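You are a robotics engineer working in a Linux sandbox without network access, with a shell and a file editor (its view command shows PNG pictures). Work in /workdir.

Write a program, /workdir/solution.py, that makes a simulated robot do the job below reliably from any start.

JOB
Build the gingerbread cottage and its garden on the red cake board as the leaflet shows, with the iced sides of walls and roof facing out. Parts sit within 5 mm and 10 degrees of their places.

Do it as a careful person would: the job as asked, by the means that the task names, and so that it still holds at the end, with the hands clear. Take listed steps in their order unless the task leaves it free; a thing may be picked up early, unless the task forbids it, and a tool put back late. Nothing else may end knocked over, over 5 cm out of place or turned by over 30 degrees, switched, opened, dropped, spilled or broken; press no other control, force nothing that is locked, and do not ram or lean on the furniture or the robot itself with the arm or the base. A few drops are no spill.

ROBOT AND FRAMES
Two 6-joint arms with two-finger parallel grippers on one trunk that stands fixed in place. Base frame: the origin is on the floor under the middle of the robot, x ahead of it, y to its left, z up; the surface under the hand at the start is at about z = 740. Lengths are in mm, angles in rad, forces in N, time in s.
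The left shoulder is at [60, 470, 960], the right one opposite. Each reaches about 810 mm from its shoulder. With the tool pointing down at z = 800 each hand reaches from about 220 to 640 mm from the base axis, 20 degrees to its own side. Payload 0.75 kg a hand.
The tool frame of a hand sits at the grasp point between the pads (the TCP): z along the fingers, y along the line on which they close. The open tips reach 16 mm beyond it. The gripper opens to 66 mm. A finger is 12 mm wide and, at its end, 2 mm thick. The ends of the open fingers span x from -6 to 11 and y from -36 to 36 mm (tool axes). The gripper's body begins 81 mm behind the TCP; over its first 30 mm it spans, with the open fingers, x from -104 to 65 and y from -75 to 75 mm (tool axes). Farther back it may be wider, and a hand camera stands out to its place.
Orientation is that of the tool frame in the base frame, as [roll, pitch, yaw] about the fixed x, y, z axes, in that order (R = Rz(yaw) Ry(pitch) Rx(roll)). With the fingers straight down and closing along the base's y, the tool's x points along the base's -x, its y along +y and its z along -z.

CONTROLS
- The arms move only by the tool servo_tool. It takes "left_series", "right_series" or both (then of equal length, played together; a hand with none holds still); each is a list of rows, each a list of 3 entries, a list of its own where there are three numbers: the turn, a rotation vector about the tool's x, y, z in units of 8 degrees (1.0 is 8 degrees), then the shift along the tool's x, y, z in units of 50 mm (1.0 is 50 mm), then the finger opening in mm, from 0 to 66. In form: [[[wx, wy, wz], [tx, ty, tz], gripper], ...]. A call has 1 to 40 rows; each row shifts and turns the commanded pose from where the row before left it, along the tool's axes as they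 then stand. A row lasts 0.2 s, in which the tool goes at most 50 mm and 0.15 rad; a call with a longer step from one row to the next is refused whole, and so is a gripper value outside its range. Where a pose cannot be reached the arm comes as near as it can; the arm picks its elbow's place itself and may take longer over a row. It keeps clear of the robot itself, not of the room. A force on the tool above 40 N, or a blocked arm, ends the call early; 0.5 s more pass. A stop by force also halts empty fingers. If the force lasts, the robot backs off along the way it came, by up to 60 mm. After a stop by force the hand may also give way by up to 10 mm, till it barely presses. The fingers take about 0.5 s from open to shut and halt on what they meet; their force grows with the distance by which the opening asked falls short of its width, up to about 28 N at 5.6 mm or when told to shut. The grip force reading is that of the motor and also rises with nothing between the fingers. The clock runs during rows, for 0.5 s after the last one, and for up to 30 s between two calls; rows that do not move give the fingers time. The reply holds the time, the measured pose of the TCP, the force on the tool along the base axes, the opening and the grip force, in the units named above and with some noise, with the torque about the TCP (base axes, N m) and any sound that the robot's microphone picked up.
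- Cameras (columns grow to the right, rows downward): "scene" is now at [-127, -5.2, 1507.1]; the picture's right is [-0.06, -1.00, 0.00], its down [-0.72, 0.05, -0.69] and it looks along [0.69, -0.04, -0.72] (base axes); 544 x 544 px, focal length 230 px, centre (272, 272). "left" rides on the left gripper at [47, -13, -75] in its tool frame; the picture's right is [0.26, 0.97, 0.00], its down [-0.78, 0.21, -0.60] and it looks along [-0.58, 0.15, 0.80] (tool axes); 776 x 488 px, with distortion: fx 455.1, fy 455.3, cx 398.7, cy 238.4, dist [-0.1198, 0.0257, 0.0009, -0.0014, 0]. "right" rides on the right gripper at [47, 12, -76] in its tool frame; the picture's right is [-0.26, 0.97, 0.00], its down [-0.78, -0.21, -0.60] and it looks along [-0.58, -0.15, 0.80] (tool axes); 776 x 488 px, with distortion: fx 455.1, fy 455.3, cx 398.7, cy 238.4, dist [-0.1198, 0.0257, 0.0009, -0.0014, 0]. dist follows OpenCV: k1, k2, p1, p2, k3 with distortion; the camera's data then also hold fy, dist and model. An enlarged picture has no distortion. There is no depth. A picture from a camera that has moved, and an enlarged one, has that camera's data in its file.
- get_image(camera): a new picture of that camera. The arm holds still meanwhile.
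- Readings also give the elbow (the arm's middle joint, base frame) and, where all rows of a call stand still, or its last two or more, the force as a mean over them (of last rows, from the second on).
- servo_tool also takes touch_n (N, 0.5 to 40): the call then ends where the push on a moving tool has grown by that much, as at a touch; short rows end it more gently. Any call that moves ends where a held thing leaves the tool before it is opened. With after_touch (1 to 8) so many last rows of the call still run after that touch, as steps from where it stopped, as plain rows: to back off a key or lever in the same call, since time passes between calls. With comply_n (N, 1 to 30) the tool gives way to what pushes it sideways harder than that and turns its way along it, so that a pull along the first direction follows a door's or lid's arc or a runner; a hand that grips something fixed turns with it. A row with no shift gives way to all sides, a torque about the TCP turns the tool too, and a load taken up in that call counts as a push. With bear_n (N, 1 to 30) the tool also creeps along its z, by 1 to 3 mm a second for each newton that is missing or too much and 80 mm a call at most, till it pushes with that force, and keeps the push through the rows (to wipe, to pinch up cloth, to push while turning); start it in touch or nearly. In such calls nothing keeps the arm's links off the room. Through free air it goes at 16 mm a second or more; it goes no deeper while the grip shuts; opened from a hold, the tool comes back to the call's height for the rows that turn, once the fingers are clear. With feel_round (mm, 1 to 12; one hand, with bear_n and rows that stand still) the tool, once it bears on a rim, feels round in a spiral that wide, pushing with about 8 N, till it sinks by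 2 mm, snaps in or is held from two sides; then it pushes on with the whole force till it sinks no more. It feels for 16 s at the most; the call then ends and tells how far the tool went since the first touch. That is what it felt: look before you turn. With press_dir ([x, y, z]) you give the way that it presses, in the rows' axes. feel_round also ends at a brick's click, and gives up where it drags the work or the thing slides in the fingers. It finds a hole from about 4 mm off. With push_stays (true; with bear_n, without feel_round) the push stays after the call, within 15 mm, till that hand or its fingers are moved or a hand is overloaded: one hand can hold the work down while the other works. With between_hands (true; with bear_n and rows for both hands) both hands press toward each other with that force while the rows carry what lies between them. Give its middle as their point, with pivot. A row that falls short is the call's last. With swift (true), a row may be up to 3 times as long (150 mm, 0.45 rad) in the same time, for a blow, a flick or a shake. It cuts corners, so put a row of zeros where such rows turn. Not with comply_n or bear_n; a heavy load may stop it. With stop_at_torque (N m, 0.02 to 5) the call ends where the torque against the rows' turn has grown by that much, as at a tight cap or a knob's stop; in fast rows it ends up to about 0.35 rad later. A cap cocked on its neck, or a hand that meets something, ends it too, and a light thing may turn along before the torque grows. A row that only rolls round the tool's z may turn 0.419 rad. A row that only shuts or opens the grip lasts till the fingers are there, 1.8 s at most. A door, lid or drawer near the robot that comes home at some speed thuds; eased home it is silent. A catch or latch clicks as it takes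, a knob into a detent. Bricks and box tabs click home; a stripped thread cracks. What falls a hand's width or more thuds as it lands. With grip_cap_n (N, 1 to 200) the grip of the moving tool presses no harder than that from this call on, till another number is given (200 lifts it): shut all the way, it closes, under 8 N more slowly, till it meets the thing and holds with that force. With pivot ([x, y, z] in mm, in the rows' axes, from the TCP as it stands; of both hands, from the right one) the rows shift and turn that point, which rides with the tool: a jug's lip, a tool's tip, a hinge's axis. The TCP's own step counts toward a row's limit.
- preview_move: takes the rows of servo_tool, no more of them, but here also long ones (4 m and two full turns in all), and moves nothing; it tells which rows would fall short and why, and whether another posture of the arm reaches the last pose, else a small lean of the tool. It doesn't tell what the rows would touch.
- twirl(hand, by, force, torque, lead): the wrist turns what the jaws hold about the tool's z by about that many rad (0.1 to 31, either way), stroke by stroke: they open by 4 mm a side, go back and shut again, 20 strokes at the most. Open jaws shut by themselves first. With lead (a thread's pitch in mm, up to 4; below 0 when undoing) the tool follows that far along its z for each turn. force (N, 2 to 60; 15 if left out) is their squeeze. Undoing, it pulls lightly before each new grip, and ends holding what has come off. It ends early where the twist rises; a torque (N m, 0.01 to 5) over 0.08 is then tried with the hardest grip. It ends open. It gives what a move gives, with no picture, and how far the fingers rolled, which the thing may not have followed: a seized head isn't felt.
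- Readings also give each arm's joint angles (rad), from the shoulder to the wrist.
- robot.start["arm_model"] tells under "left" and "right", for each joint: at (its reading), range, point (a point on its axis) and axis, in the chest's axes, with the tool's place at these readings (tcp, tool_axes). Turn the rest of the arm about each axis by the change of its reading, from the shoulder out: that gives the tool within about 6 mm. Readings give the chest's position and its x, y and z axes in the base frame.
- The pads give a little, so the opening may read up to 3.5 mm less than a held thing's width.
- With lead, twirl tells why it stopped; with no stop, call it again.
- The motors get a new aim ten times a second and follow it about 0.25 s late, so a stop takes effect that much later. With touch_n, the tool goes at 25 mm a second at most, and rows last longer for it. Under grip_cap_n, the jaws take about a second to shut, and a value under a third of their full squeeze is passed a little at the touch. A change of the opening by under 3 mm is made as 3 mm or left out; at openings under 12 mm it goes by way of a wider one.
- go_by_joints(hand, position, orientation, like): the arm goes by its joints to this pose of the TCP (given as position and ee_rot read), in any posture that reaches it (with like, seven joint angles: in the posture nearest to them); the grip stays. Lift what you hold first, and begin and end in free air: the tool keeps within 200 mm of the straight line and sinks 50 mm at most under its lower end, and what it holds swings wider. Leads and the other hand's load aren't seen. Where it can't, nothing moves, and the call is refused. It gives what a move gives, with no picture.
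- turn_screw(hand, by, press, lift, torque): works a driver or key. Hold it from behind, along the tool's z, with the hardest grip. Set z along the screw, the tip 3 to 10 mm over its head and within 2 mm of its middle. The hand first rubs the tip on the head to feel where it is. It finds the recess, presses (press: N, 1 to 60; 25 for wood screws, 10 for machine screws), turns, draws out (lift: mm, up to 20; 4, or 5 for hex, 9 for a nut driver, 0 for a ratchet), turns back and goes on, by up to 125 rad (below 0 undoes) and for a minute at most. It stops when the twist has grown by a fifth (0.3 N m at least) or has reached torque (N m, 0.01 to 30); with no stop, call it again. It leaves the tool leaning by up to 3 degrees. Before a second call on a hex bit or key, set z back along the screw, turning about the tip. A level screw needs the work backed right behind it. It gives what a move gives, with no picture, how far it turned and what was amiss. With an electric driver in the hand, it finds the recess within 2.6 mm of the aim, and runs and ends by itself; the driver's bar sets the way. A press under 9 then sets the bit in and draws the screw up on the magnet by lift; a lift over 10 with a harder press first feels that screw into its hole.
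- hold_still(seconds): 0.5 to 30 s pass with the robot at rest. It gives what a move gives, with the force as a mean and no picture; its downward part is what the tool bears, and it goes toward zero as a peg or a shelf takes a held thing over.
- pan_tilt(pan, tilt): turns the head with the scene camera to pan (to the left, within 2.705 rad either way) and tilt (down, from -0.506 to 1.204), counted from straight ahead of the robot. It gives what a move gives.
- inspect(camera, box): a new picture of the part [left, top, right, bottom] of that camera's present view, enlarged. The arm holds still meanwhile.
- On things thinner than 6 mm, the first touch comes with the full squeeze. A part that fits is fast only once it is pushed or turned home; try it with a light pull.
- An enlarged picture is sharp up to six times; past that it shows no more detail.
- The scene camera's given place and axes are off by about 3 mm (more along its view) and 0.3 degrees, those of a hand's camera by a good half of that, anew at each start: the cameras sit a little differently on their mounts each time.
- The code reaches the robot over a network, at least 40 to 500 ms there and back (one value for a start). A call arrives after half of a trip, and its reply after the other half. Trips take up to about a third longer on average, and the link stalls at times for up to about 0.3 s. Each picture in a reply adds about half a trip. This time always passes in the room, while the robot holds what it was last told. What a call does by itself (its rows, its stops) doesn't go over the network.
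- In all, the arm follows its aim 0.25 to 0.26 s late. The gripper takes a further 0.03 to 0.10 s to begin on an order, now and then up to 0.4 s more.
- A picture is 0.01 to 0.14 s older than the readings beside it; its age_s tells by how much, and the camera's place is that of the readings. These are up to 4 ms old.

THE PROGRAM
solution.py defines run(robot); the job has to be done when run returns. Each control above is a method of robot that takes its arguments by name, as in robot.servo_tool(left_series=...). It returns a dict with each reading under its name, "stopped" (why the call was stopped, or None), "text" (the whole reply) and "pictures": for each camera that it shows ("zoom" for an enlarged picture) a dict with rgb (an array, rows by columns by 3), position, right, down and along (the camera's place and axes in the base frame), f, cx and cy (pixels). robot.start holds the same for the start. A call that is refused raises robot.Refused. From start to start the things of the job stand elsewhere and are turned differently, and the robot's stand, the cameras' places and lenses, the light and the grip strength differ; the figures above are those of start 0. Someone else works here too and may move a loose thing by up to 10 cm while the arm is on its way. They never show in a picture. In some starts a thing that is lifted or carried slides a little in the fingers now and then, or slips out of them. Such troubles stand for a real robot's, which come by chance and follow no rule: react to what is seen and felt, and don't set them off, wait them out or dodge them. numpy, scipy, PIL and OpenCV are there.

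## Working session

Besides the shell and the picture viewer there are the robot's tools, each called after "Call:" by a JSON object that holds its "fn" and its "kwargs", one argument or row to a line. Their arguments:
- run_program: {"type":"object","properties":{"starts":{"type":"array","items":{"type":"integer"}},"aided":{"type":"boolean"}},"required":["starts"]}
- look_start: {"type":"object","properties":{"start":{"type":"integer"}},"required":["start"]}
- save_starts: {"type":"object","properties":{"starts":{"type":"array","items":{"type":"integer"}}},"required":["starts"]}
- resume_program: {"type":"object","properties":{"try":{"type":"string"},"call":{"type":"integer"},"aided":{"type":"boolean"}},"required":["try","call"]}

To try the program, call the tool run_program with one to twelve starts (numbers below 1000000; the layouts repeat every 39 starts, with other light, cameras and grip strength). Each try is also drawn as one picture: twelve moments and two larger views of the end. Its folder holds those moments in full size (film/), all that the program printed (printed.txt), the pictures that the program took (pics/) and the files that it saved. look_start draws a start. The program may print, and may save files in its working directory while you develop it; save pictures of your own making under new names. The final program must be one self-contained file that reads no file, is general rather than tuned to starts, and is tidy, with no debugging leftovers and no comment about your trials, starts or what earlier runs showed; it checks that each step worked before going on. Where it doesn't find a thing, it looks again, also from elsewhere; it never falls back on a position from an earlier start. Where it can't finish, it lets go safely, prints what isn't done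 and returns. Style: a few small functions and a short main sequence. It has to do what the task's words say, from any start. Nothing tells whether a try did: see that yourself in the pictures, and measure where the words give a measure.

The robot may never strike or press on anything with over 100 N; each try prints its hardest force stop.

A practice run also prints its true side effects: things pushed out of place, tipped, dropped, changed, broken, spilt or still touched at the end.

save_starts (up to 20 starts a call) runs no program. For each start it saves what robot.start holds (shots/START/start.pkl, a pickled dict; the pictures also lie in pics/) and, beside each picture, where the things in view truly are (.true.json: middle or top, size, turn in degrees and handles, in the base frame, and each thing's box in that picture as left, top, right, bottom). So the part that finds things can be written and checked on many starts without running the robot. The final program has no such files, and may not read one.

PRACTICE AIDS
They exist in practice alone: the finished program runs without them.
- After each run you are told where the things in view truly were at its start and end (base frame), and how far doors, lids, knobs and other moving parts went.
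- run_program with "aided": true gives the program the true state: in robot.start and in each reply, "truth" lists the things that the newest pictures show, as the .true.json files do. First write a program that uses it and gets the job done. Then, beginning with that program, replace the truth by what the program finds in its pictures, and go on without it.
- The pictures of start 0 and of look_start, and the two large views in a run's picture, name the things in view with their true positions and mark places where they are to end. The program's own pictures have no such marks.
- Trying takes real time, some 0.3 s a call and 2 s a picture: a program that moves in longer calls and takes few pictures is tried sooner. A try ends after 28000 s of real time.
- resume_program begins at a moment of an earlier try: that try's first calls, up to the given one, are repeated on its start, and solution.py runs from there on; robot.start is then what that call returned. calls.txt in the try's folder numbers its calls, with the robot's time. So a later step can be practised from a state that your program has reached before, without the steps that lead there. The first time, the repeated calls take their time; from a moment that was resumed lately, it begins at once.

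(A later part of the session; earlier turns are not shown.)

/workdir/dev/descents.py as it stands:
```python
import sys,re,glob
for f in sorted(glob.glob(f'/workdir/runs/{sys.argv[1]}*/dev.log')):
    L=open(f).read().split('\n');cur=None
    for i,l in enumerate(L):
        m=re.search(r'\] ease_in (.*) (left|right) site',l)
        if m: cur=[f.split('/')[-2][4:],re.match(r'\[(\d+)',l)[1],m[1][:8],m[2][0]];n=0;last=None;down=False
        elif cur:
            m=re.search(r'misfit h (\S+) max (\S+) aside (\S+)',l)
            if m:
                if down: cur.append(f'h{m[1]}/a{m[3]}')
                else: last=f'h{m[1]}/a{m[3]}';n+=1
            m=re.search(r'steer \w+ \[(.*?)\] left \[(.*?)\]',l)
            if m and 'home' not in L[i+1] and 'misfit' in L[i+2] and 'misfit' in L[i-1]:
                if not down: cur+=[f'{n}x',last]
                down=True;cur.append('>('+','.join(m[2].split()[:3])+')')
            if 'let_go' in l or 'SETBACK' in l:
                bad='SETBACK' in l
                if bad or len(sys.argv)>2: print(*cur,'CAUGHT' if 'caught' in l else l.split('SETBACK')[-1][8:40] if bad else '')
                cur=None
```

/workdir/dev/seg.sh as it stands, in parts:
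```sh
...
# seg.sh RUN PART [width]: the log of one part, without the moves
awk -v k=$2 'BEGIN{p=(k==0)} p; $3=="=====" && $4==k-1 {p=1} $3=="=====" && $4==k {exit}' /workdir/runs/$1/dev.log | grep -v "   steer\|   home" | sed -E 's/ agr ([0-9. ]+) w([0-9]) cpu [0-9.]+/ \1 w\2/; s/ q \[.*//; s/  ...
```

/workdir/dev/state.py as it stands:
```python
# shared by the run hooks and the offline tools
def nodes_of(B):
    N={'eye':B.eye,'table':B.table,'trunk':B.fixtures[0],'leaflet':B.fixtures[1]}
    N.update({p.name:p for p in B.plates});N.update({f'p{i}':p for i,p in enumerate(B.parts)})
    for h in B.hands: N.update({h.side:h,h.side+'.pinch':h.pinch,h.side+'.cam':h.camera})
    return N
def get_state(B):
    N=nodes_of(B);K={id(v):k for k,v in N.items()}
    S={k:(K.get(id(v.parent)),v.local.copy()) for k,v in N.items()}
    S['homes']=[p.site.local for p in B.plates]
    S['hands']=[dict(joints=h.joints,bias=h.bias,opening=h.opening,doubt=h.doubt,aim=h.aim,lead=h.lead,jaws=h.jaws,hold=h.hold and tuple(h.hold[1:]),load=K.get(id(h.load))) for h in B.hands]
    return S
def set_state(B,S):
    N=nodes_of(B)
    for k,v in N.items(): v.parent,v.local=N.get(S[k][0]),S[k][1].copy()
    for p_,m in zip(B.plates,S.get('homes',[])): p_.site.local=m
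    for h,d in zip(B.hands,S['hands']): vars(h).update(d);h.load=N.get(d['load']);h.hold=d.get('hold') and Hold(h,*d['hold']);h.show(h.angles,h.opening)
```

```bash
cd /workdir && for s in 29 34; do echo == $s; grep -n "identify\|drag\|SETBACK\|=====\|!!" runs/019_start$s/dev.log | sed -E 's/ +/ /g; s/^[0-9]+://' | cut -c1-170 | head -44; done
```

```text
== 29
[29 45s] identify lollipop True at [ 441.4 -287.9 759.2] tilt 80 on tray cpu 3.9 est-true [ 4.4 -3.9 -0.8] tilt 81 lollipop
[34 66s] identify lollipop True at [ 554.2 -402. 759.5] tilt 78 on tray cpu 3.9 est-true [ 5.2 -5. 0.5] tilt 81 lollipop
[41 87s] identify purple gumdrop True at [ 506.3 -330.6 762.7] tilt 3 on tray cpu 7.8 est-true [41.3 44.4 -7.3] tilt 0 gingerbread fence
[46 110s] identify purple gumdrop True at [ 511.9 -197.4 749.3] tilt 157 on table cpu 7.4 est-true [ 5.9 -4.4 -0.7] tilt 153 gumdrop
[51 134s] identify yellow gumdrop True at [ 694.3 -403.1 752.9] tilt 4 on table cpu 7.3 est-true [ 99.3 -3.1 -35.1] tilt 0 tree cookie
[56 155s] identify yellow gumdrop True at [ 654.1 -339.5 763.6] tilt 2 on tray cpu 8.6 est-true [ 59.1 -14.5 -24.4] tilt 0 tree cookie
[80 266s] !! ['heard: thud']
[91 285s] identify purple gumdrop False at [327.2 -86.7 749.2] tilt 154 on table cpu 3.5 est-true [-109.8 197.3 -10.8] tilt 81 lollipop
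[100 307s] identify purple gumdrop False at [327.2 -86.7 749.2] tilt 154 on None cpu 3.5 est-true [-109.8 197.3 -10.8] tilt 81 lollipop
[110 331s] SETBACK the purple gumdrop is not to be found
[126 375s] SETBACK the purple gumdrop is not to be found
[142 413s] SETBACK the purple gumdrop is not to be found
[158 446s] SETBACK the purple gumdrop is not to be found
[174 481s] SETBACK the purple gumdrop is not to be found
[190 522s] SETBACK the purple gumdrop is not to be found
[190 522s] drag board
[215 573s] drag board
[235 618s] drag rack
[255 662s] drag rack
[322 773s] ===== 8 tree 76s [-0.8 0.3 0.4 -0.1 -0.4 -0. ]
[375 858s] ===== 9 tree 84s [-0.3 0.4 0.3 -0.1 -0.4 -0.5]
[422 932s] ===== 10 tree 75s [ 0.9 -0.7 -1. 0.2 -0.3 0.6]
[488 1037s] SETBACK ease_in the lollipop has caught on its way in
[488 1037s] SETBACK the lollipop has caught on its way in
[535 1099s] ===== 11 lollipop 167s [-0.9 -0.4 1. -0.7 1.2 -4.3]
[600 1204s] ===== 12 lollipop 105s [-0.3 0.2 0.6 -0.6 -1.6 3.5]
[650 1291s] ===== 13 fence 87s [ 0. 0. 0.4 -0.5 -1.3 -0.1]
[693 1370s] ===== 14 fence 78s [ 2.1 -0.4 -1.3 -0.4 -2.1 -0.2]
[745 1461s] ===== 15 purple gumdrop 91s [-0.2 -0.2 0.5 1.3 -4.5 0.9]
[763 1504s] SETBACK the purple gumdrop is not to be found
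[779 1542s] SETBACK the purple gumdrop is not to be found
[795 1577s] SETBACK the purple gumdrop is not to be found
[811 1623s] SETBACK the purple gumdrop is not to be found
[827 1668s] SETBACK the purple gumdrop is not to be found
[843 1707s] SETBACK the purple gumdrop is not to be found
[859 1748s] SETBACK the purple gumdrop is not to be found
[875 1799s] SETBACK the purple gumdrop is not to be found
[891 1843s] SETBACK the purple gumdrop is not to be found
[907 1888s] SETBACK the purple gumdrop is not to be found
[923 1926s] SETBACK the purple gumdrop is not to be found
[939 1970s] SETBACK the purple gumdrop is not to be found
[955 2006s] SETBACK the purple gumdrop is not to be found
[971 2051s] SETBACK the purple gumdrop is not to be found
[987 2095s] SETBACK the purple gumdrop is not to be found
== 34
[29 35s] identify lollipop True at [ 591.2 -250.3 754.3] tilt 98 on table cpu 4.4 est-true [-3.8 3.7 1.3] tilt 98 lollipop
[34 51s] identify lollipop False at [ 0. 0. 31.4] tilt 0 on None cpu 7.7 est-true [-431. 209. -717.6] tilt 92 gumdrop
[37 63s] identify lollipop True at [ 489.3 -489.4 753.8] tilt 95 on table cpu 3.8 est-true [-4.7 4.6 -0.2] tilt 100 lollipop
[44 84s] identify purple gumdrop True at [ 427.6 -204.6 749.3] tilt 94 on table cpu 8.6 est-true [-3.4 4.4 0.3] tilt 92 gumdrop
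[49 109s] identify purple gumdrop True at [ 692. -371.2 762.6] tilt 3 on tray cpu 7.5 est-true [-4. 3.8 0.6] tilt 0 gumdrop
[54 132s] identify yellow gumdrop True at [ 481.1 -353.9 762.5] tilt 1 on tray cpu 8.5 est-true [-33.9 -28.9 -7.5] tilt 0 gingerbread fence
[59 154s] identify yellow gumdrop True at [ 604.3 -457.1 762.8] tilt 1 on tray cpu 8.1 est-true [-40.7 -7.1 -25.2] tilt 0 tree cookie
[177 365s] ===== 11 lollipop 210s [ 36.3 -331.6 -0.9 -7.2 1.2 9. ]
[204 470s] !! ['heard: thud, thud, thud']
[214 493s] !! ["right hand out of reach, approached as far as the arm can: row 7 (row 7: the arm would meet the robot's body; short by 10.0 mm and 0.07 rad)"]
[214 493s] SETBACK the right arm fell short
[224 513s] identify purple gumdrop False at [246.9 -54.7 745.6] tilt 101 on table cpu 3.2 est-true [-194.1 -220.7 -39.4] tilt 0 gingerbread side wall
[240 554s] SETBACK the purple gumdrop is not to be found
[256 588s] SETBACK the purple gumdrop is not to be found
[272 620s] SETBACK the purple gumdrop is not to be found
[288 656s] SETBACK the purple gumdrop is not to be found
[304 689s] SETBACK the purple gumdrop is not to be found
[304 689s] drag board
[325 732s] drag board
[345 774s] drag rack
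[366 814s] drag rack
[478 990s] ===== 8 tree 140s [-0.2 0.3 0. -0.1 -0.5 -0.3]
[533 1076s] ===== 9 tree 86s [ 0.2 0.1 -0.4 -0.2 -0.2 -0.2]
[587 1152s] ===== 10 tree 76s [-0.4 -0.5 -0.4 -0.1 -0.3 -0.3]
[666 1283s] SETBACK pick_up the fingers missed the lollipop
[666 1283s] SETBACK the fingers missed the lollipop
[667 1283s] ===== 11 lollipop 131s [-3. 1.6 0.4 -4.4 -5.7 8.5]
[729 1361s] ===== 12 lollipop 78s [-0.1 0.5 0.6 -0.3 -1.8 0.8]
[782 1437s] ===== 13 fence 76s [ 1. 0.2 -0.3 -0.2 -2.1 0. ]
[833 1519s] ===== 14 fence 81s [ 1.3 -0.7 -1.5 -0.5 -2.4 0. ]
[851 1560s] SETBACK the purple gumdrop is not to be found
[867 1592s] SETBACK the purple gumdrop is not to be found
[876 1614s] identify purple gumdrop False at [246.9 -54.7 745.6] tilt 101 on None cpu 4.0 est-true [-102.1 -59.7 -24.4] tilt 0 gingerbread fence
[886 1641s] SETBACK the purple gumdrop is not to be found
[902 1684s] SETBACK the purple gumdrop is not to be found
[918 1723s] SETBACK the purple gumdrop is not to be found
[934 1757s] SETBACK the purple gumdrop is not to be found
[950 1792s] SETBACK the purple gumdrop is not to be found
[964 1831s] identify purple gumdrop False at [246.9 -54.7 745.6] tilt 101 on None cpu 4.0 est-true [-102.1 -59.7 -24.4] tilt 0 gingerbread fence
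[969 1846s] SETBACK the purple gumdrop is not to be found
[987 1890s] SETBACK the purple gumdrop is not to be found
[1003 1926s] SETBACK the purple gumdrop is not to be found
[1019 1962s] SETBACK the purple gumdrop is not to be found
[1035 1998s] SETBACK the purple gumdrop is not to be found
```

```bash
cd /workdir && cat > dev/lg.sh <<'EOF'
#!/bin/bash
# lg.sh RUN n0 n1 [width] [all]: the log between two calls
awk -v a=$2 -v b=$3 '{n=substr($1,2)+0} n>=a && n<=b' /workdir/runs/$1/dev.log | if [ -z "$5" ]; then grep -v "   steer\|   home"; else cat; fi | sed -E 's/ agr ([0-9. ]+) w([0-9]) cpu [0-9.]+/ \1 w\2/; s/ q \[.*//; s/ +/ /g; s/\[ /[/g; s/^\[([0-9]+) [0-9]+s\]/\1/' | cut -c1-${4:-150}
EOF
chmod +x dev/lg.sh; dev/lg.sh 019_start29 57 91 190 all; echo; dev/lg.sh 019_start34 177 224 190 all
```

```text
57 fit purple gumdrop sup 0.78 0.88 w1 moved [0.2 0.1 0. 0.6 0.8 -0.2] est-true [6.1 -4.3 -0.7] tilt 153
57 relaxed (0.5,)
57 relaxed (1.5,)
57 plan purple gumdrop right cost 0.1 pad [-0. 0. 9.] w 17.5 FREESPOT cpu 128.1
57 pick_up purple gumdrop
59 travel right to [511.3 -192.6 817.1] z [0. -1. -10.] left [3.5 -3.5 2.8 -0.2 0. 0.3]
61 fit purple gumdrop sup 0.72 0.88 0.86 w1 moved [-0.3 -0.1 0.2 0.2 1. -0.1] right [2.4 -2.8 2.3 -0.3 0.2 0.1] est-true [5.8 -4.5 -0.5] tilt 153
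62 steer right [-5.5 2. -37.7 0.8 0.8 -0.6] left [-2.9 1.8 -5.7 -0.4 0. -0.2] calls 1
63 home right left [-0.6 0.1 -0.1 -0.8 -0.6 0.1] calls 2
65 fit purple gumdrop sup 0.60 0.87 0.82 w1 moved [0.1 -0. 0.4 0. 1.7 0.4] right [0.4 -0.6 0.7 0. -0.2 -0. ] est-true [5.9 -4.5 -0.2] tilt 153
66 steer right [0.5 -2.3 -22. 0.7 2.5 0.4] left [0. 0.2 1.3 0.1 -0.2 -0.2] calls 1
66 home right left [0.1 0.2 1.3 0.1 -0.2 -0.2] calls 1
68 fit purple gumdrop sup 0.55 0.87 0.79 w1 moved [-0.7 -1.2 -1.5 -1.1 1.5 1. ] right [0.1 0. -0. -0.1 -0. 0. ] est-true [5.2 -5.7 -1.7] tilt 153
69 home right left [-0.5 -0.4 -1.2 0.6 -1.2 -0.3] calls 1
71 fit purple gumdrop sup 0.62 0.87 0.78 w1 moved [-0.5 -0.3 -0.5 -0.7 1.2 0.9] right [-0.3 -0.1 -0.1 -0. 0.1 0. ] est-true [4.7 -6. -2.2] tilt 153
72 shut right 15.0
73 steer right [0. 0. 45. 0. -0. 0.] left [-0.3 1.1 0.2 0.3 0.1 -0.3] calls 1
75 fit purple gumdrop sup 0.71 0.88 0.80 w1 moved [-0.1 0.7 0.4 0.3 0.6 2.4] right [0.3 0.3 -0.2 0. 0.1 -0. ] right.pinch [0.3 -0.4 -0.6 0.2 0.1 -2.5] est-true [4.7 -6.5 -3. ] tilt 153
75 relaxed (0.5,)
75 relaxed (1.5,)
75 plan purple gumdrop right cost 0.0 pad [-0. 0. 9.] w 17.5 FREESPOT cpu 106.8
75 set_down right
76 travel right to [332.7 -83.4 806.6] z [1. -1. -10.] left [4.7 -1.1 1.6 0.1 -0.8 -0.3]
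78 fit purple gumdrop sup 0.84 0.82 0.80 w1 moved [-2.3 -5.8 -1.1 -0.4 1.5 0.2] right [-2.2 -5.7 -1.5 -0.4 0.1 -0.1] right.pinch [0.1 -0.1 -0.3 0.5 1.2 -0.5] est-true [6.4 -3.9 -3.5] tilt 15
79 steer right [-2.5 6.8 -45.1 0.3 0.7 0.5] left [-2.5 -2.6 -0.2 -0.5 0.1 -0.1] calls 1
79 let_go right
80 !! ['heard: thud']
81 steer right [-3.9 6.9 54.4 -0. 0. -0. ] left [-0.7 0.2 -1.1 -0.1 0.3 -0. ] calls 1
82 fit purple gumdrop sup 0.00 0.38 w1 moved [0. 0. 0. -0. 0. -0.] est-true [-109.8 197.3 -10.8] tilt 81
83 travel right to [300. -470. 1010.] z [-0. -0. -10.] left [1.3 4.3 1.6 1. -1.1 0.4]
84 fit board sup 0.95 0.89 w1 moved [-0.1 0.1 0. -0. -0. 0. ] 
84 plate board at [541.3 -39.4] off home [-0. 0. 0. -0. -0. 0.]
85 fit rack sup 0.76 0.93 w1 moved [-0.2 -0.4 0. 0. 0. -0.2] 
85 plate rack at [532.3 244.5] off home [-0. 0.2 0. 0. 0. 0.1]
86 fit tray sup 0.88 0.91 w1 moved [-0.3 -0.3 0. 0. -0.1 -0.1] 
86 plate tray at [530.4 -329.8] off home [-0.2 0. 0. 0. -0.1 0.1]
87 fit purple gumdrop sup 0.00 0.74 w1 moved [0. 0. 0. -0. 0. -0.] est-true [-109.8 197.3 -10.8] tilt 81
89 travel right to [401.1 -249.9 826.6] z [-1. 5. -9.] left [-0.6 -2.3 2.1 -0.3 0.4 -0. ]
91 fit board sup 0.91 0.87 0.75 w1 moved [0. 0. 0. 0. 0. -0.] right [3.1 -0.9 0.9 -0. -0.6 -0.2] 
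91 identify purple gumdrop False at [327.2 -86.7 749.2] tilt 154 on table cpu 3.5 est-true [-109.8 197.3 -10.8] tilt 81 lollipop

177 fit lollipop sup 0.74 0.86 w1 moved [0.1 -0.2 -0. -0.9 0.5 0.7] est-true [-3.6 3.6 -0.4] tilt 7
177 ===== 11 lollipop 210s [36.3 -331.6 -0.9 -7.2 1.2 9. ]
178 fit purple gumdrop sup 0.89 0.89 w1 moved [0. -0.2 -0.2 0.3 -0.4 -0.5] est-true [-3.3 4.2 0.1] tilt 92
178 plan purple gumdrop right cost 9.7 pad [0. 0. 9.] w 17.5 -> pad [0. 0. 5.] STOPOVER cpu 32.4
179 travel left to [300. 470. 1010.] z [-0. -0. -10.] left [0. -8.9 2.9 -1.8 -1.5 -0. ]
179 pick_up purple gumdrop
181 travel right to [427.5 -193.2 815.1] z [0. -2. -10.] left [1.2 -5.8 -6.2 -1. 0.2 -0.8]
183 fit purple gumdrop sup 0.89 0.89 0.92 w1 moved [0.7 -0.2 -0.8 0.6 -0.8 0.2] right [2.6 2.7 -1.3 -0.2 -0.2 0.3] est-true [-2.7 4. -0.7] tilt 92
184 steer right [-2.6 -2.7 -25.8 1.8 -0.8 0.7] left [-1.7 1. 2.2 -0.2 0.1 0.7] calls 1
186 home right left [0.4 0.3 -0.5 -0.3 -0.5 0.2] calls 3
188 fit purple gumdrop sup 0.89 0.88 0.87 w1 moved [0.5 -0.3 -0.8 0.4 -0.6 0.2] right [0.1 -0.2 -0.1 0. -0.1 0.1] est-true [-2.1 3.7 -1.5] tilt 92
189 steer right [1. -3.8 -21.9 0.7 0. -0.1] left [-0.6 -0.4 0.3 -0.1 0.1 -0.3] calls 1
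193 home right left [0.6 -0.7 0.2 0. -0. 0. ] calls 5
195 fit purple gumdrop sup 0.86 0.82 0.80 w1 moved [0.1 -0.2 -0. 0.7 -0.9 0.6] right [-0. -0.4 0. 0. 0. 0.3] est-true [-2. 3.5 -1.5] tilt 92
196 shut right 15.2
197 steer right [0. 0. 45. -0. -0. 0.] left [-1.3 -1.3 -1.8 -0.2 0.3 -0.2] calls 1
199 fit purple gumdrop sup 0.62 0.86 0.87 w1 moved [0.6 -0. -0.7 0. 0.8 1.7] right [0.5 0.3 0.2 -0. -0.2 -0.3] right.pinch [0.1 -0.2 0.9 -0.5 0.5 -2.1] est-true [-1.2 3.8 -2.9] tilt 93
199 relaxed (0.5,)
199 relaxed (1.5,)
199 plan purple gumdrop right cost 0.0 pad [0. 0. 9.] w 17.5 FREESPOT cpu 103.7
199 set_down right
200 travel right to [251.7 -45.8 806.2] z [-2. -2. -10.] left [3.1 -2.8 0.5 -0.5 -0.7 -0.2]
202 fit purple gumdrop sup 0.68 0.44 0.75 w1 moved [1.9 1.9 1.1 1.4 -0.1 -0.8] right [1.8 4.1 1.9 1.1 -0.5 0.2] right.pinch [2.4 -0.1 1.1 -0.6 -0.5 0.8] est-true [-2.8 5.7 -0.3] tilt 102
203 steer right [-5. -1.4 -47.3 -0.6 1.2 -0. ] left [-2. -1.7 -3. -0.6 0.3 0.1] calls 1
203 let_go right
204 !! ['heard: thud, thud, thud']
205 steer right [13. 10.7 52.4 0. 0. -0. ] left [-1.8 1.6 1.1 0.4 0.1 0.5] calls 1
206 fit purple gumdrop sup 0.00 0.14 w1 moved [0. 0. 0. 0. 0. 0.] est-true [-194.1 -220.7 -39.4] tilt 0
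207 travel right to [300. -470. 1010.] z [-0. -0. -10.] left [2.3 4.6 4.3 1.2 -1. 0.8]
208 fit board sup 0.95 0.90 w1 moved [0.2 0.2 -0. 0. 0. 0. ] 
208 plate board at [581.4 -80.8] off home [-0. 0. -0. 0. 0. -0.]
209 fit rack sup 0.73 0.93 w1 moved [0. -0.3 0. -0. -0. -0.3] 
209 plate rack at [572.3 198.3] off home [-0.2 0.2 0. -0. -0. 0.1]
210 fit tray sup 0.84 0.93 w1 moved [-0. 0. 0. 0. -0. 0.] 
210 plate tray at [571.3 -370.7] off home [0.3 0.3 0. 0. -0. 0.1]
211 fit purple gumdrop sup 0.00 0.18 w1 moved [0. 0. 0. 0. 0. 0.] est-true [-194.1 -220.7 -39.4] tilt 0
214 !! ["right hand out of reach, approached as far as the arm can: row 7 (row 7: the arm would meet the robot's body; short by 10.0 mm and 0.07 rad)"]
214 SETBACK the right arm fell short
215 fit purple gumdrop sup 0.00 0.18 w1 moved [0. 0. 0. 0. 0. 0.] est-true [-194.1 -220.7 -39.4] tilt 0
217 travel right to [300. -470. 1010.] z [-0. -0. -10.] left [1. 5.9 -4.2 0.1 1. 1.7]
218 fit board sup 0.95 0.91 w1 moved [-0. -0. -0. -0. 0. -0.] 
218 plate board at [581.4 -80.8] off home [-0. -0. -0. -0. 0. -0.]
219 fit rack sup 0.72 0.93 w1 moved [0. -0. 0. -0. -0. 0.] 
219 plate rack at [572.3 198.2] off home [-0.2 0.1 0. -0.1 -0. 0.1]
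220 fit tray sup 0.85 0.93 w1 moved [0. -0. 0. -0. -0. 0.] 
220 plate tray at [571.3 -370.7] off home [0.3 0.3 0. 0. -0.1 0.1]
221 fit purple gumdrop sup 0.00 0.18 w1 moved [0. 0. 0. 0. 0. 0.] est-true [-194.1 -220.7 -39.4] tilt 0
222 travel right to [130.8 -195.3 978. ] z [6. -1. -8.] left [6.7 -2.8 1. 0.6 -0.1 -1.3]
224 fit board sup 0.83 0.60 0.80 w1 moved [0. 0. 0. -0. -0. -0.] right [-1. -3.2 -1.4 -0.9 0.1 -0.4] 
224 identify purple gumdrop False at [246.9 -54.7 745.6] tilt 101 on table cpu 3.2 est-true [-194.1 -220.7 -39.4] tilt 0 gingerbread side wall
```

```bash
cd /workdir && python dev/descents.py 019 all | grep -v "tree\|fence" | cut -c1-200; grep -c hand_over runs/019_*/dev.log | tr '\n' ' '
```

```text
start0 88 lollipop r 4x h20.7/a0.5 >(5.8,0.1,13.4) h16.1/a13.3 CAUGHT
start0 116 lollipop r 3x h23.4/a0.4 >(4.6,-0.5,4.) h8.6/a2.6 >(-2.,-1.3,-3.3) h0.4/a1.4 
start0 448 lollipop r 6x h20.2/a0.2 >(4.3,4.5,16.7) h16.7/a4.2 CAUGHT
start0 489 lollipop r 6x h21.2/a0.4 >(3.9,7.4,11.9) h15.1/a2.9 CAUGHT
start0 527 lollipop r 7x h19.3/a0.7 >(4.9,5.2,14.) h15.4/a3.6 CAUGHT
start0 570 lollipop r 4x h23.0/a0.2 >(4.1,8.3,12.9) h16.0/a4.8 CAUGHT
start0 603 lollipop r 4x h21.2/a0.4 >(0.3,0.7,0.1) h0.0/a1.5 
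start0 669 lollipop r 3x h21.6/a0.6 >(7.1,1.,12.5) h15.2/a3.0 CAUGHT
start0 697 lollipop r 3x h22.6/a0.4 >(-0.8,-0.4,0.8) h2.4/a1.0 >(0.3,-0.1,0.6) h-0.6/a0.9 
start0 860 purple g r 3x h12.4/a0.7 >(0.5,0.5,2.) h0.7/a0.5 
start0 908 purple g r 3x h9.3/a0.7 >(0.1,0.5,2.5) h1.5/a0.6 
start0 1155 yellow g r 5x h9.0/a0.6 >(1.1,-0.7,1.7) h1.3/a1.2 
start0 1221 yellow g r 3x h11.0/a0.3 >(-0.1,-0.7,0.3) h-0.2/a0.4 
start11 271 lollipop l 3x h24.2/a0.5 >(-0.7,0.8,0.5) h1.9/a0.9 
start11 325 lollipop r 3x h22.9/a0.5 >(0.4,-1.2,1.) h1.1/a0.6 
start11 484 purple g r 3x h12.5/a0.4 >(-0.4,-0.4,0.9) h-0.5/a0.5 
start11 526 purple g r 3x h11.1/a0.8 >(0.2,-1.,2.5) h0.3/a0.6 
start11 569 yellow g r 6x h8.4/a0.5 >(0.1,0.1,0.9) h-0.7/a0.5 
start11 637 yellow g r 3x h11.6/a0.4 >(0.4,-0.5,1.5) h-0.1/a0.1 
start17 231 lollipop r 4x h22.3/a0.1 >(0.7,1.,0.6) h1.0/a2.0 
start17 286 lollipop r 4x h20.8/a0.5 >(-0.7,0.5,1.1) h-0.0/a1.3 
start17 433 purple g r 3x h11.0/a0.3 >(-0.3,-0.5,1.) h-0.1/a0.1 
start17 479 purple g r 3x h12.2/a0.8 >(-0.2,-1.1,1.4) h-0.7/a0.8 
start17 525 yellow g r 3x h12.5/a0.7 >(-0.8,-0.,1.7) h-0.2/a0.7 
start17 571 yellow g r 7x h9.7/a0.7 >(0.4,0.2,2.2) h1.7/a1.0 
start21 301 lollipop r 8x h22.1/a0.8 >(2.4,3.,14.4) h15.4/a0.5 CAUGHT
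start21 354 lollipop r 3x h21.9/a0.6 >(1.2,0.2,1.6) h1.5/a1.8 
start21 406 lollipop r 4x h20.5/a0.5 >(-0.1,-0.4,2.2) h0.9/a1.2 
start21 474 lollipop r 3x h21.9/a0.1 >(-1.1,-0.6,-0.1) h-0.5/a1.9 
start21 610 purple g r 5x h9.7/a0.6 >(1.1,1.9,3.4) h2.6/a1.4 >(1.3,0.9,3.5) h2.9/a1.3 >(0.9,0.5,3.8) h2.6/a1.0 >(0.9,0.5,3.5) h2.1/a0.7 
start21 758 purple g l 3x h9.4/a0.6 >(-0.2,1.8,5.4) h3.3/a1.5 >(0.3,-1.1,0.8) h0.6/a1.1 
start21 894 yellow g l 3x h12.1/a0.1 >(0.3,0.1,2.6) h1.0/a0.8 
start21 952 yellow g r 6x h10.9/a0.8 >(0.8,0.8,2.9) h1.7/a1.2 
start25 85 purple g r 3x h11.2/a0.2 >(0.3,-0.2,1.8) h0.4/a0.3 
start25 353 lollipop r 3x h23.7/a0.6 >(-0.9,-0.5,0.5) h1.9/a1.2 
start25 406 lollipop r 3x h22.5/a0.3 >(0.4,0.7,1.8) h2.3/a0.6 >(0.2,0.,1.2) h0.4/a1.1 
start25 549 purple g r 3x h10.9/a0.8 >(0.5,0.4,2.9) h1.4/a0.4 
start25 600 purple g r 4x h10.1/a0.8 >(1.2,2.5,5.9) h5.0/a2.4 CAUGHT
start25 632 purple g r 3x h12.9/a0.6 >(1.,0.3,1.9) h0.7/a0.6 
start25 892 yellow g r 4x h11.0/a0.7 >(0.4,-0.1,1.8) h0.2/a0.5 
start25 948 yellow g r 4x h7.9/a0.5 >(1.7,0.5,1.9) h1.4/a0.8 
start26 391 lollipop r 3x h21.9/a0.4 >(0.8,0.6,1.1) h1.1/a2.9 
start26 449 lollipop r 3x h22.2/a0.4 >(0.2,-0.1,-0.2) h-0.5/a1.8 
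start26 621 purple g l 8x h10.6/a0.2 >(-0.,0.1,1.1) h-1.2/a0.8 
start26 702 purple g r 4x h8.9/a0.6 >(-0.7,2.7,4.9) h3.9/a2.6 >(0.6,1.8,4.) h2.9/a2.3 >(-0.1,0.4,-0.5) h0.1/a1.1 
start29 461 lollipop r 4x h21.1/a0.5 >(4.4,4.9,16.1) h16.4/a5.7 CAUGHT
start29 491 lollipop r 5x h20.1/a0.6 >(0.2,-0.2,1.2) h0.6/a2.1 
start29 564 lollipop r 5x h18.5/a0.2 >(-0.1,-0.8,0.6) h-0.4/a0.3 
start29 720 purple g r 3x h9.5/a0.6 >(0.6,0.6,1.4) h0.4/a1.4 
start34 139 lollipop r 6x h19.5/a0.6 >(0.8,-0.5,1.9) h-0.3/a1.7 
start34 609 lollipop r 5x h20.0/a0.5 >(-0.4,-0.7,1.6) h-0.1/a3.2 
start34 696 lollipop r 5x h20.0/a0.7 >(0.1,0.,0.7) h-0.1/a0.5 
start7 98 lollipop r 4x h21.9/a0.6 >(-0.4,0.5,0.1) h0.1/a2.4 
start7 412 lollipop r 4x h19.2/a0.4 >(-0.3,-0.1,1.6) h0.3/a1.2 
start7 464 lollipop r 6x h20.3/a0.5 >(7.4,5.7,14.9) h15.7/a4.1 CAUGHT
start7 510 lollipop r 3x h21.8/a0.5 >(7.7,6.1,13.8) h16.0/a2.4 CAUGHT
start7 532 lollipop r 3x h22.1/a0.1 >(1.5,0.9,0.2) h0.8/a0.6 
start7 672 purple g r 6x h9.3/a0.7 >(-0.6,-0.7,1.2) h0.2/a0.9 
start7 733 purple g r 4x h9.6/a0.3 >(0.8,-1.5,2.1) h1.1/a1.4 
start7 1095 yellow g r 3x h12.3/a0.8 >(0.4,0.1,1.7) h0.3/a0.5 
start7 1151 yellow g r 3x h11.6/a0.6 >(-0.9,1.,3.) h1.4/a1.4 
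start9 296 lollipop r 5x h21.2/a0.3 >(-0.3,1.,-0.7) h-0.4/a0.5 
start9 355 lollipop r 4x h20.1/a0.5 >(3.8,7.2,14.6) h16.9/a5.8 CAUGHT
start9 385 lollipop r 8x h19.3/a2.3 >(-0.5,-0.9,1.9) h0.8/a1.6 
start9 585 purple g r 4x h8.9/a0.5 >(0.5,1.2,2.9) h0.1/a0.4 
start9 652 purple g r  the purple gumdrop is not where
start9 687 purple g r 4x h11.6/a0.6 >(0.1,0.4,2.9) h1.4/a1.2 
start9 742 yellow g r 3x h11.7/a0.2 >(1.4,0.6,1.9) h0.9/a1.5 
start9 795 yellow g r 3x h10.5/a0.6 >(0.9,0.8,2.3) h1.3/a1.0 
runs/019_start0/dev.log:0 runs/019_start11/dev.log:1 runs/019_start17/dev.log:0 runs/019_start21/dev.log:6 runs/019_start25/dev.log:0 runs/019_start26/dev.log:3 runs/019_start29/dev.log:0 runs/019_start34/dev.log:2 runs/019_start7/dev.log:0 runs/019_start9/dev.log:2 
```

```bash
cd /workdir && dev/lg.sh 019_start34 60 177 130 | grep -v "   fit\| fit \|misfit"; dev/lg.sh 019_start34 160 177 170 all;  echo; dev/lg.sh 019_start34 588 667 170 | grep -v travel
```

```text
60 plan lollipop right cost 8.9 pad [0. 0. 52.5] w 21 -> pad [0. -0. 24.] cpu 13.7
60 pick_up lollipop
63 travel right to [577.1 -247.5 817.9] z [-1. 2. -10.] left [2.4 -6.2 -0.7 -0.6 -0.1 -0.2]
74 shut right 19.2
77 plan lollipop right cost 7.4 pad [0.1 -1.1 52.6] w 21 -> pad [0. -0. 24.] cpu 14.2
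77 hand_over lollipop
78 travel right to [489.5 11.2 871.5] z [-0. 9. -5.] left [-0.8 -1.9 -2.8 -0.4 -0.4 -0. ]
82 travel left to [481.2 87.8 924.2] z [-1. -8. -5.] left [4. 8. -6. 0.9 -0.5 -0.2]
100 shut left 4.0
100 let_go right
104 plan lollipop left cost 3.3 pad [0.1 0.1 23.1] w 5 -> pad [0. 0. 52.5] cpu 2.5
105 travel right to [300. -470. 1010.] z [-0. -0. -10.] left [1.1 3. 1.4 1. -1.3 0.2]
105 hand_over lollipop
106 travel left to [514.1 -3.5 846.9] z [1. -6. -8.] left [-1.3 4.3 -8.8 0.9 0.8 -0.4]
110 travel right to [515.6 -93.7 856.7] z [-2. 9. -4.] left [-2.1 -1.3 0.5 -0.7 -0.4 1.3]
134 shut right 20.0
134 let_go left
138 plan lollipop right cost 0.0 pad [1.2 -0.8 53.4] w 21 cpu 0.1
139 travel left to [300. 470. 1010.] z [-0. -0. -10.] left [0.3 -6.8 3.8 -0.9 -1.4 -0.8]
139 ease_in lollipop right site
140 travel right to [570.2 -319. 863.7] z [2. -4. -9.] left [-1.5 1.7 -1.6 0.4 0.6 0.2]
142 travel left to [449.3 -147.9 1000.4] z [1. -10. -3.] left [7.3 6.2 -14.6 1.8 -0.7 -0.2]
171 let_go right
177 ===== 11 lollipop 210s [36.3 -331.6 -0.9 -7.2 1.2 9. ]
160 home right left [-0.1 0.6 -1.1 -0.4 -0.3 0.2] calls 2
163 fit lollipop sup 0.78 0.89 0.88 0.84 w1 moved [0.5 0.3 0.2 0.7 -0.1 1.9] left [-0.1 -0.1 0.1 0. -0.2 -0. ] right [0.4 0.2 0.3 0.1 -0. -0. ] right.pinch [-0. -0. 0.2 -
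163 misfit h 19.3 max 19.3 aside 1.4
164 home right left [-0.3 0.6 -0.6 0.1 -0.2 -0.2] calls 1
167 fit lollipop sup 0.83 0.90 0.87 0.85 w1 moved [-0.1 -0.3 -0.3 0.1 0.1 1. ] left [0.1 0. -0.1 -0. -0. 0. ] right [-0.1 -0.1 0. -0. 0. -0. ] right.pinch [-0.1 -0. 0.4 -
167 misfit h 19.5 max 19.5 aside 0.6
167 misfit h 19.5 max 19.5 aside 0.6
168 steer right [0.6 -0. -20.5 -0.3 0. -0. ] left [0.8 -0.5 1.9 0.1 -0.4 0.1] calls 1
171 fit lollipop sup 0.80 0.89 0.87 0.84 w1 moved [0.1 0.5 -1.1 2.7 0.7 2.8] left [-0.2 -0.2 -0.2 0. 0. 0.1] right [0.1 0.2 -0.3 -0.1 0. 0.1] right.pinch [-0.2 -0. 1.1 -1
171 misfit h -0.3 max -0.3 aside 1.7
171 let_go right
173 steer right [-10.7 24. 48.3 -0. -0. -0. ] left [1.6 0.6 2. -0. -0.6 0.3] calls 1
176 fit lollipop sup 0.79 0.86 0.87 0.84 w1 moved [-0.9 3.5 -0.5 -9.1 0.1 2. ] left [-0.3 -0.2 -0. 0. -0. 0. ] right [-0.3 0.5 0.8 0.2 0.2 -0.1] est-true [-3.7 3.8 -0.4] 
177 fit lollipop sup 0.74 0.86 w1 moved [0.1 -0.2 -0. -0.9 0.5 0.7] est-true [-3.6 3.6 -0.4] tilt 7
177 ===== 11 lollipop 210s [36.3 -331.6 -0.9 -7.2 1.2 9. ]

588 fit lollipop sup 0.61 0.91 w1 moved [1.4 -0.3 0.3 0.1 0.7 -0. ] est-true [-2.7 3.1 -0.1] tilt 7
588 plan lollipop right cost 0.5 pad [0. 0. 52.5] w 21 cpu 5.6
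589 pick_up lollipop
594 fit lollipop sup 0.77 0.89 0.79 w1 moved [-1.2 0.8 -0.1 -1.4 -0.7 -0.1] right [-1.2 -2.7 0.3 -0.7 -0.2 -0.8] est-true [-4. 3.9 -0.2] tilt 7
601 fit lollipop sup 0.80 0.92 0.78 w1 moved [0.3 -0.3 0.1 0.1 -0.4 0.8] right [-0.4 -0.9 0.3 -0.1 0.1 -0.1] est-true [-3.7 3.6 -0.1] tilt 7
605 fit lollipop sup 0.80 0.90 0.78 w1 moved [-0.2 0.2 0.3 -0.5 0.2 1.2] right [0.4 0.4 0.5 -0.4 -0.3 -0. ] est-true [-3.9 3.8 0.2] tilt 7
606 shut right 17.2
609 fit lollipop sup 0.66 0.90 0.76 w1 moved [-0. 1. 0.6 -0.2 1.1 2.7] right [-0. 0.2 0.4 0.5 0.2 0. ] right.pinch [-0.3 -0.7 -0.4 -0.1 0.2 -2.9] est-true [-3.8 3.6 0.1] 
609 plan lollipop right cost 0.0 pad [0.6 -0.5 52.1] w 21 cpu 0.1
609 ease_in lollipop right site
614 fit lollipop sup 0.57 0.81 0.73 0.65 w1 moved [1.6 5.1 -1.8 -0.3 -0.6 -2. ] left [0.5 -1.2 2.2 0.8 -0.7 0.6] right [1.5 5. -1.4 0.1 -0.7 0.7] right.pinch [-0.3 -0.2 0
618 fit lollipop sup 0.62 0.76 0.72 0.67 w1 moved [0.3 0.1 -0.3 -0.1 0.3 -0.8] left [-0. -0.2 0.2 0.1 -0. -0. ] right [0.5 0.1 -0.1 0. 0.1 0. ] right.pinch [-0.1 -0. 0.2 
618 misfit h 28.2 max 28.2 aside 0.5
625 fit lollipop sup 0.63 0.71 0.73 0.67 w1 moved [-0.3 -0.2 0.4 -0.1 0.4 -2.1] left [-0. -0.3 0.4 0.1 0.1 0. ] right [-0.1 -0.2 0.2 0. 0.2 -0.1] right.pinch [0. -0. -0.2
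625 misfit h 21.3 max 21.3 aside 0.9
632 fit lollipop sup 0.61 0.73 0.73 0.65 w1 moved [0.7 0.2 0.8 0.2 1.3 -1.3] left [0. -0.3 -0.2 0.1 0. -0. ] right [0.6 0. 0. 0. 0. 0.2] right.pinch [0.9 0. -0.6 0.1 -1.1
632 misfit h 22.2 max 22.2 aside 1.6
637 fit lollipop sup 0.61 0.73 0.73 0.65 w1 moved [-0. 0.4 -0.1 0.1 -0.8 -3. ] left [0.3 0.1 -0.1 0. 0.1 0. ] right [-0.4 0.3 -0.2 0. 0.2 0. ] right.pinch [0.1 -0. -0. -1
637 misfit h 20.0 max 20.0 aside 0.5
637 misfit h 20.0 max 20.0 aside 0.5
641 fit lollipop sup 0.62 0.64 0.70 0.64 w1 moved [-0.9 0.3 -0.8 1.2 3.5 -0.2] left [0.2 -0.3 0.4 0.1 0. 0. ] right [0.8 -0.2 -0.3 0.2 -0.2 -0. ] right.pinch [-0.5 -0.1 0
641 misfit h -0.1 max -0.1 aside 3.2
641 let_go right
646 fit lollipop sup 0.70 0.73 0.71 0.65 w1 moved [-4.5 2.1 0.7 -4.9 -3.8 0.6] left [0.5 -0.1 0.1 -0.1 0. 0. ] right [-0.4 -0. 0.8 -0.1 -0.1 -0.1] est-true [-5.9 4.2 1. ]
647 fit lollipop sup 0.80 0.71 w1 moved [0.4 -0.1 0.2 -0.2 -1.2 -0.9] est-true [-5.5 4.1 1.2] tilt 6
647 plan lollipop left cost 0.5 pad [0. 0. 52.5] w 21 cpu 6.1
648 pick_up lollipop
652 fit lollipop sup 0.85 0.81 0.66 w1 moved [0.7 -0. -0.6 -0.2 -1.3 -0.7] left [-3.2 2.2 -3.9 0.3 0.5 -0.5] est-true [-4.8 4.1 0.7] tilt 6
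658 fit lollipop sup 0.89 0.81 0.76 w1 moved [0.8 -0.2 0.4 -0.3 -2.6 0.2] left [-0.1 0.5 -0.1 0.1 -0.2 -0. ] est-true [-4. 3.9 1. ] tilt 6
663 fit lollipop sup 0.89 0.79 0.75 w1 moved [0.5 0.2 -0. 0.2 -1. 0.8] left [0.9 0. -0.3 -0. 0.1 0.2] est-true [-3.4 4.1 1. ] tilt 6
664 shut left 15.6
666 SETBACK pick_up the fingers missed the lollipop
666 SETBACK the fingers missed the lollipop
667 fit lollipop sup 0.85 0.84 w1 moved [0.3 -0. -0. 0.7 0.3 -1.5] est-true [-3.2 4. 0.9] tilt 6
667 ===== 11 lollipop 131s [-3. 1.6 0.4 -4.4 -5.7 8.5]
```

```bash
cd /workdir && cat dev/crop.py dev/rec.py; grep -h -A1 "shut" runs/019_*/dev.log | grep -B1 "lollipop\|steer" | grep shut | awk '{printf "%s ", $5}'; ls runs/019_start34 runs/019_start34/pics | head -30
```

```text
# crop.py RUN pre|post|refit cols half n[:views]... : raw and overlaid crops round the subject
from rec import *
R=Run(sys.argv[1]);ims=[];labs=[];half=float(sys.argv[4]);S=int(os.environ.get('S',210))
for a in sys.argv[5:]:
    n,_,sel=a.partition(':');r=R.fit(int(n))
    if sys.argv[2]=='refit': V,f=R.refit(r);print(n,f.support(R.N[r['subject']]),[round(f.agreement(v),2) for v in V])
    else: set_state(R.B,r[sys.argv[2]]);V=R.views(r)
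    body=R.N[r['subject']]
    for i,(v,(c,k)) in enumerate(zip(V,r['views'])):
        if sel and str(i) not in sel: continue
        u=v.pixels(body.centre);h=half*v.focal/apply(inv(v.camera.pose),body.centre)[2]
        for z,im in ((1,v.rgb[...,::-1].copy()),(2,overlay(v,R.B.bodies(),2))):
            s=S/2/h/z;ims.append(cv2.warpAffine(im,np.array([[s,0,S/2-s*z*u[0]],[0,s,S/2-s*z*u[1]]]),(S,S),flags=cv2.INTER_CUBIC));labs.append(f'{k} {c[:5]}' if z==1 else '')
montage(ims,int(sys.argv[3]),'/workdir/tmp/a.png',labs)
# offline access to a run's records
import sys;sys.path.insert(0,'/workdir/dev')
from lib import *
use(globals(),'abcdefgh');exec(open('/workdir/dev/state.py').read())
np.set_printoptions(precision=1,suppress=True,linewidth=220)
def folder(run): return sorted(glob.glob(f"/workdir/runs/{run}*"))[0]
def records(run):
    out=[];f=open(folder(run)+'/dev.pkl','rb')
    while True:
        try: out.append(pickle.load(f))
        except Exception: return out
class Run:
    Refused=KeyError
    def __init__(s,run):
        s.dir=folder(run);s.start=pickle.load(open(s.dir+'/start.pkl','rb'));s.B=Bench(s);s.N=nodes_of(s.B);s.recs=records(run);s.fits=[r for r in s.recs if r['kind']=='fit']
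        s.pic=dict(zip([int(l.split()[0]) for l in open(s.dir+'/calls.txt') if 'inspect' in l],sorted((f[:-4] for f in glob.glob(s.dir+'/pics/*_zoom.png')),key=lambda f:int(f.split('/')[-1].split('_')[0]))))
    def fit(s,n): return [r for r in s.fits if r['n']>=n][0]
    def views(s,r): return [View(s.N[c],load(s.pic[n])) for c,n in r['views']]
    def refit(s,r):
        set_state(s.B,r['pre']);V=s.views(r);return V,careful_fit(V,s.B.bodies(),{s.N[k]:v for k,v in r['sought'].items()},s.N[r['subject']],{s.N[k]:v for k,v in r['steady'].items()})
def dev(a,b):
    d=inv(a)@b;return np.r_[b[:3,3]-a[:3,3],np.degrees(a[:3,:3]@rotation_vector(d))]
if __name__=='__main__':
    # rec.py RUN pre|post|raw|refit cols scale n...
    R=Run(sys.argv[1]);ims=[];labs=[];sc=float(sys.argv[4])
    for a in sys.argv[5:]:
        n,_,sel=a.partition(':');r=R.fit(int(n))
        if sys.argv[2]=='refit': V,f=R.refit(r);print(n,f.support(R.N[r['subject']]),[round(f.agreement(v),2) for v in V])
        else: set_state(R.B,r['pre' if sys.argv[2]=='pre' else 'post']);V=R.views(r)
        for i,(v,(c,k)) in enumerate(zip(V,r['views'])):
            if sel and str(i) not in sel: continue
            im=v.rgb[...,::-1].copy() if sys.argv[2]=='raw' else overlay(v,R.B.bodies())
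            ims.append(cv2.resize(im,None,fx=sc,fy=sc,interpolation=cv2.INTER_AREA));labs.append(f'{k} {c}')
    montage(ims,int(sys.argv[3]),'/workdir/tmp/a.png',labs)
18.7 43.7 43.7 5.0 5.1 5.0 5.0 19.0 18.8 4.7 4.8 15.3 14.8 43.7 43.7 43.7 43.7 43.7 43.7 43.8 43.7 14.8 14.8 4.7 5.0 4.7 19.2 18.9 4.7 4.7 14.9 15.2 15.2 15.2 5.0 5.2 5.0 18.8 18.9 4.4 5.0 15.2 15.1 15.1 15.3 5.3 5.0 5.3 18.8 18.8 18.8 5.0 5.0 15.2 15.2 15.5 21.1 15.2 15.4 43.7 43.7 18.8 18.8 5.0 4.8 4.8 18.8 18.8 4.5 5.0 15.1 15.1 18.8 43.7 43.7 43.7 14.8 15.1 43.9 43.7 18.8 18.7 5.1 4.7 5.1 18.8 18.9 4.4 5.1 15.5 15.2 15.0 43.8 43.6 18.8 18.8 5.2 5.2 4.8 18.8 18.8 4.8 4.6 14.8 19.2 15.2 44.0 43.6 19.2 18.8 4.8 5.2 5.2 5.2 17.2 15.6 19.2 4.8 4.0 18.9 43.8 43.8 18.9 5.1 4.8 5.4 5.4 18.6 18.9 4.5 5.1 15.0 15.4 43.8 43.8 43.8 43.8 43.8 43.8 44.2 43.8 15.0 15.4 4.4 4.8 5.3 18.8 18.7 4.6 4.8 15.2 15.0 15.2 15.0 runs/019_start34:
calls.txt
dev.log
dev.pkl
film
film.png
pics
printed.txt
solution.py
start.pkl

runs/019_start34/pics:
000_left.json
000_left.png
000_right.json
000_right.png
000_scene.json
000_scene.png
004_zoom.json
004_zoom.png
005_zoom.json
005_zoom.png
006_zoom.json
006_zoom.png
007_zoom.json
007_zoom.png
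010_zoom.json
010_zoom.png
011_zoom.json
011_zoom.png
```

```bash
cd /workdir && S=190 python dev/crop.py 019_start34 post 8 45 605:1 609:1 637:0 637:1 637:2 641:1 641:2 646:1 663:1 663:0 667:0 177:0
```

```text
(no output)
```

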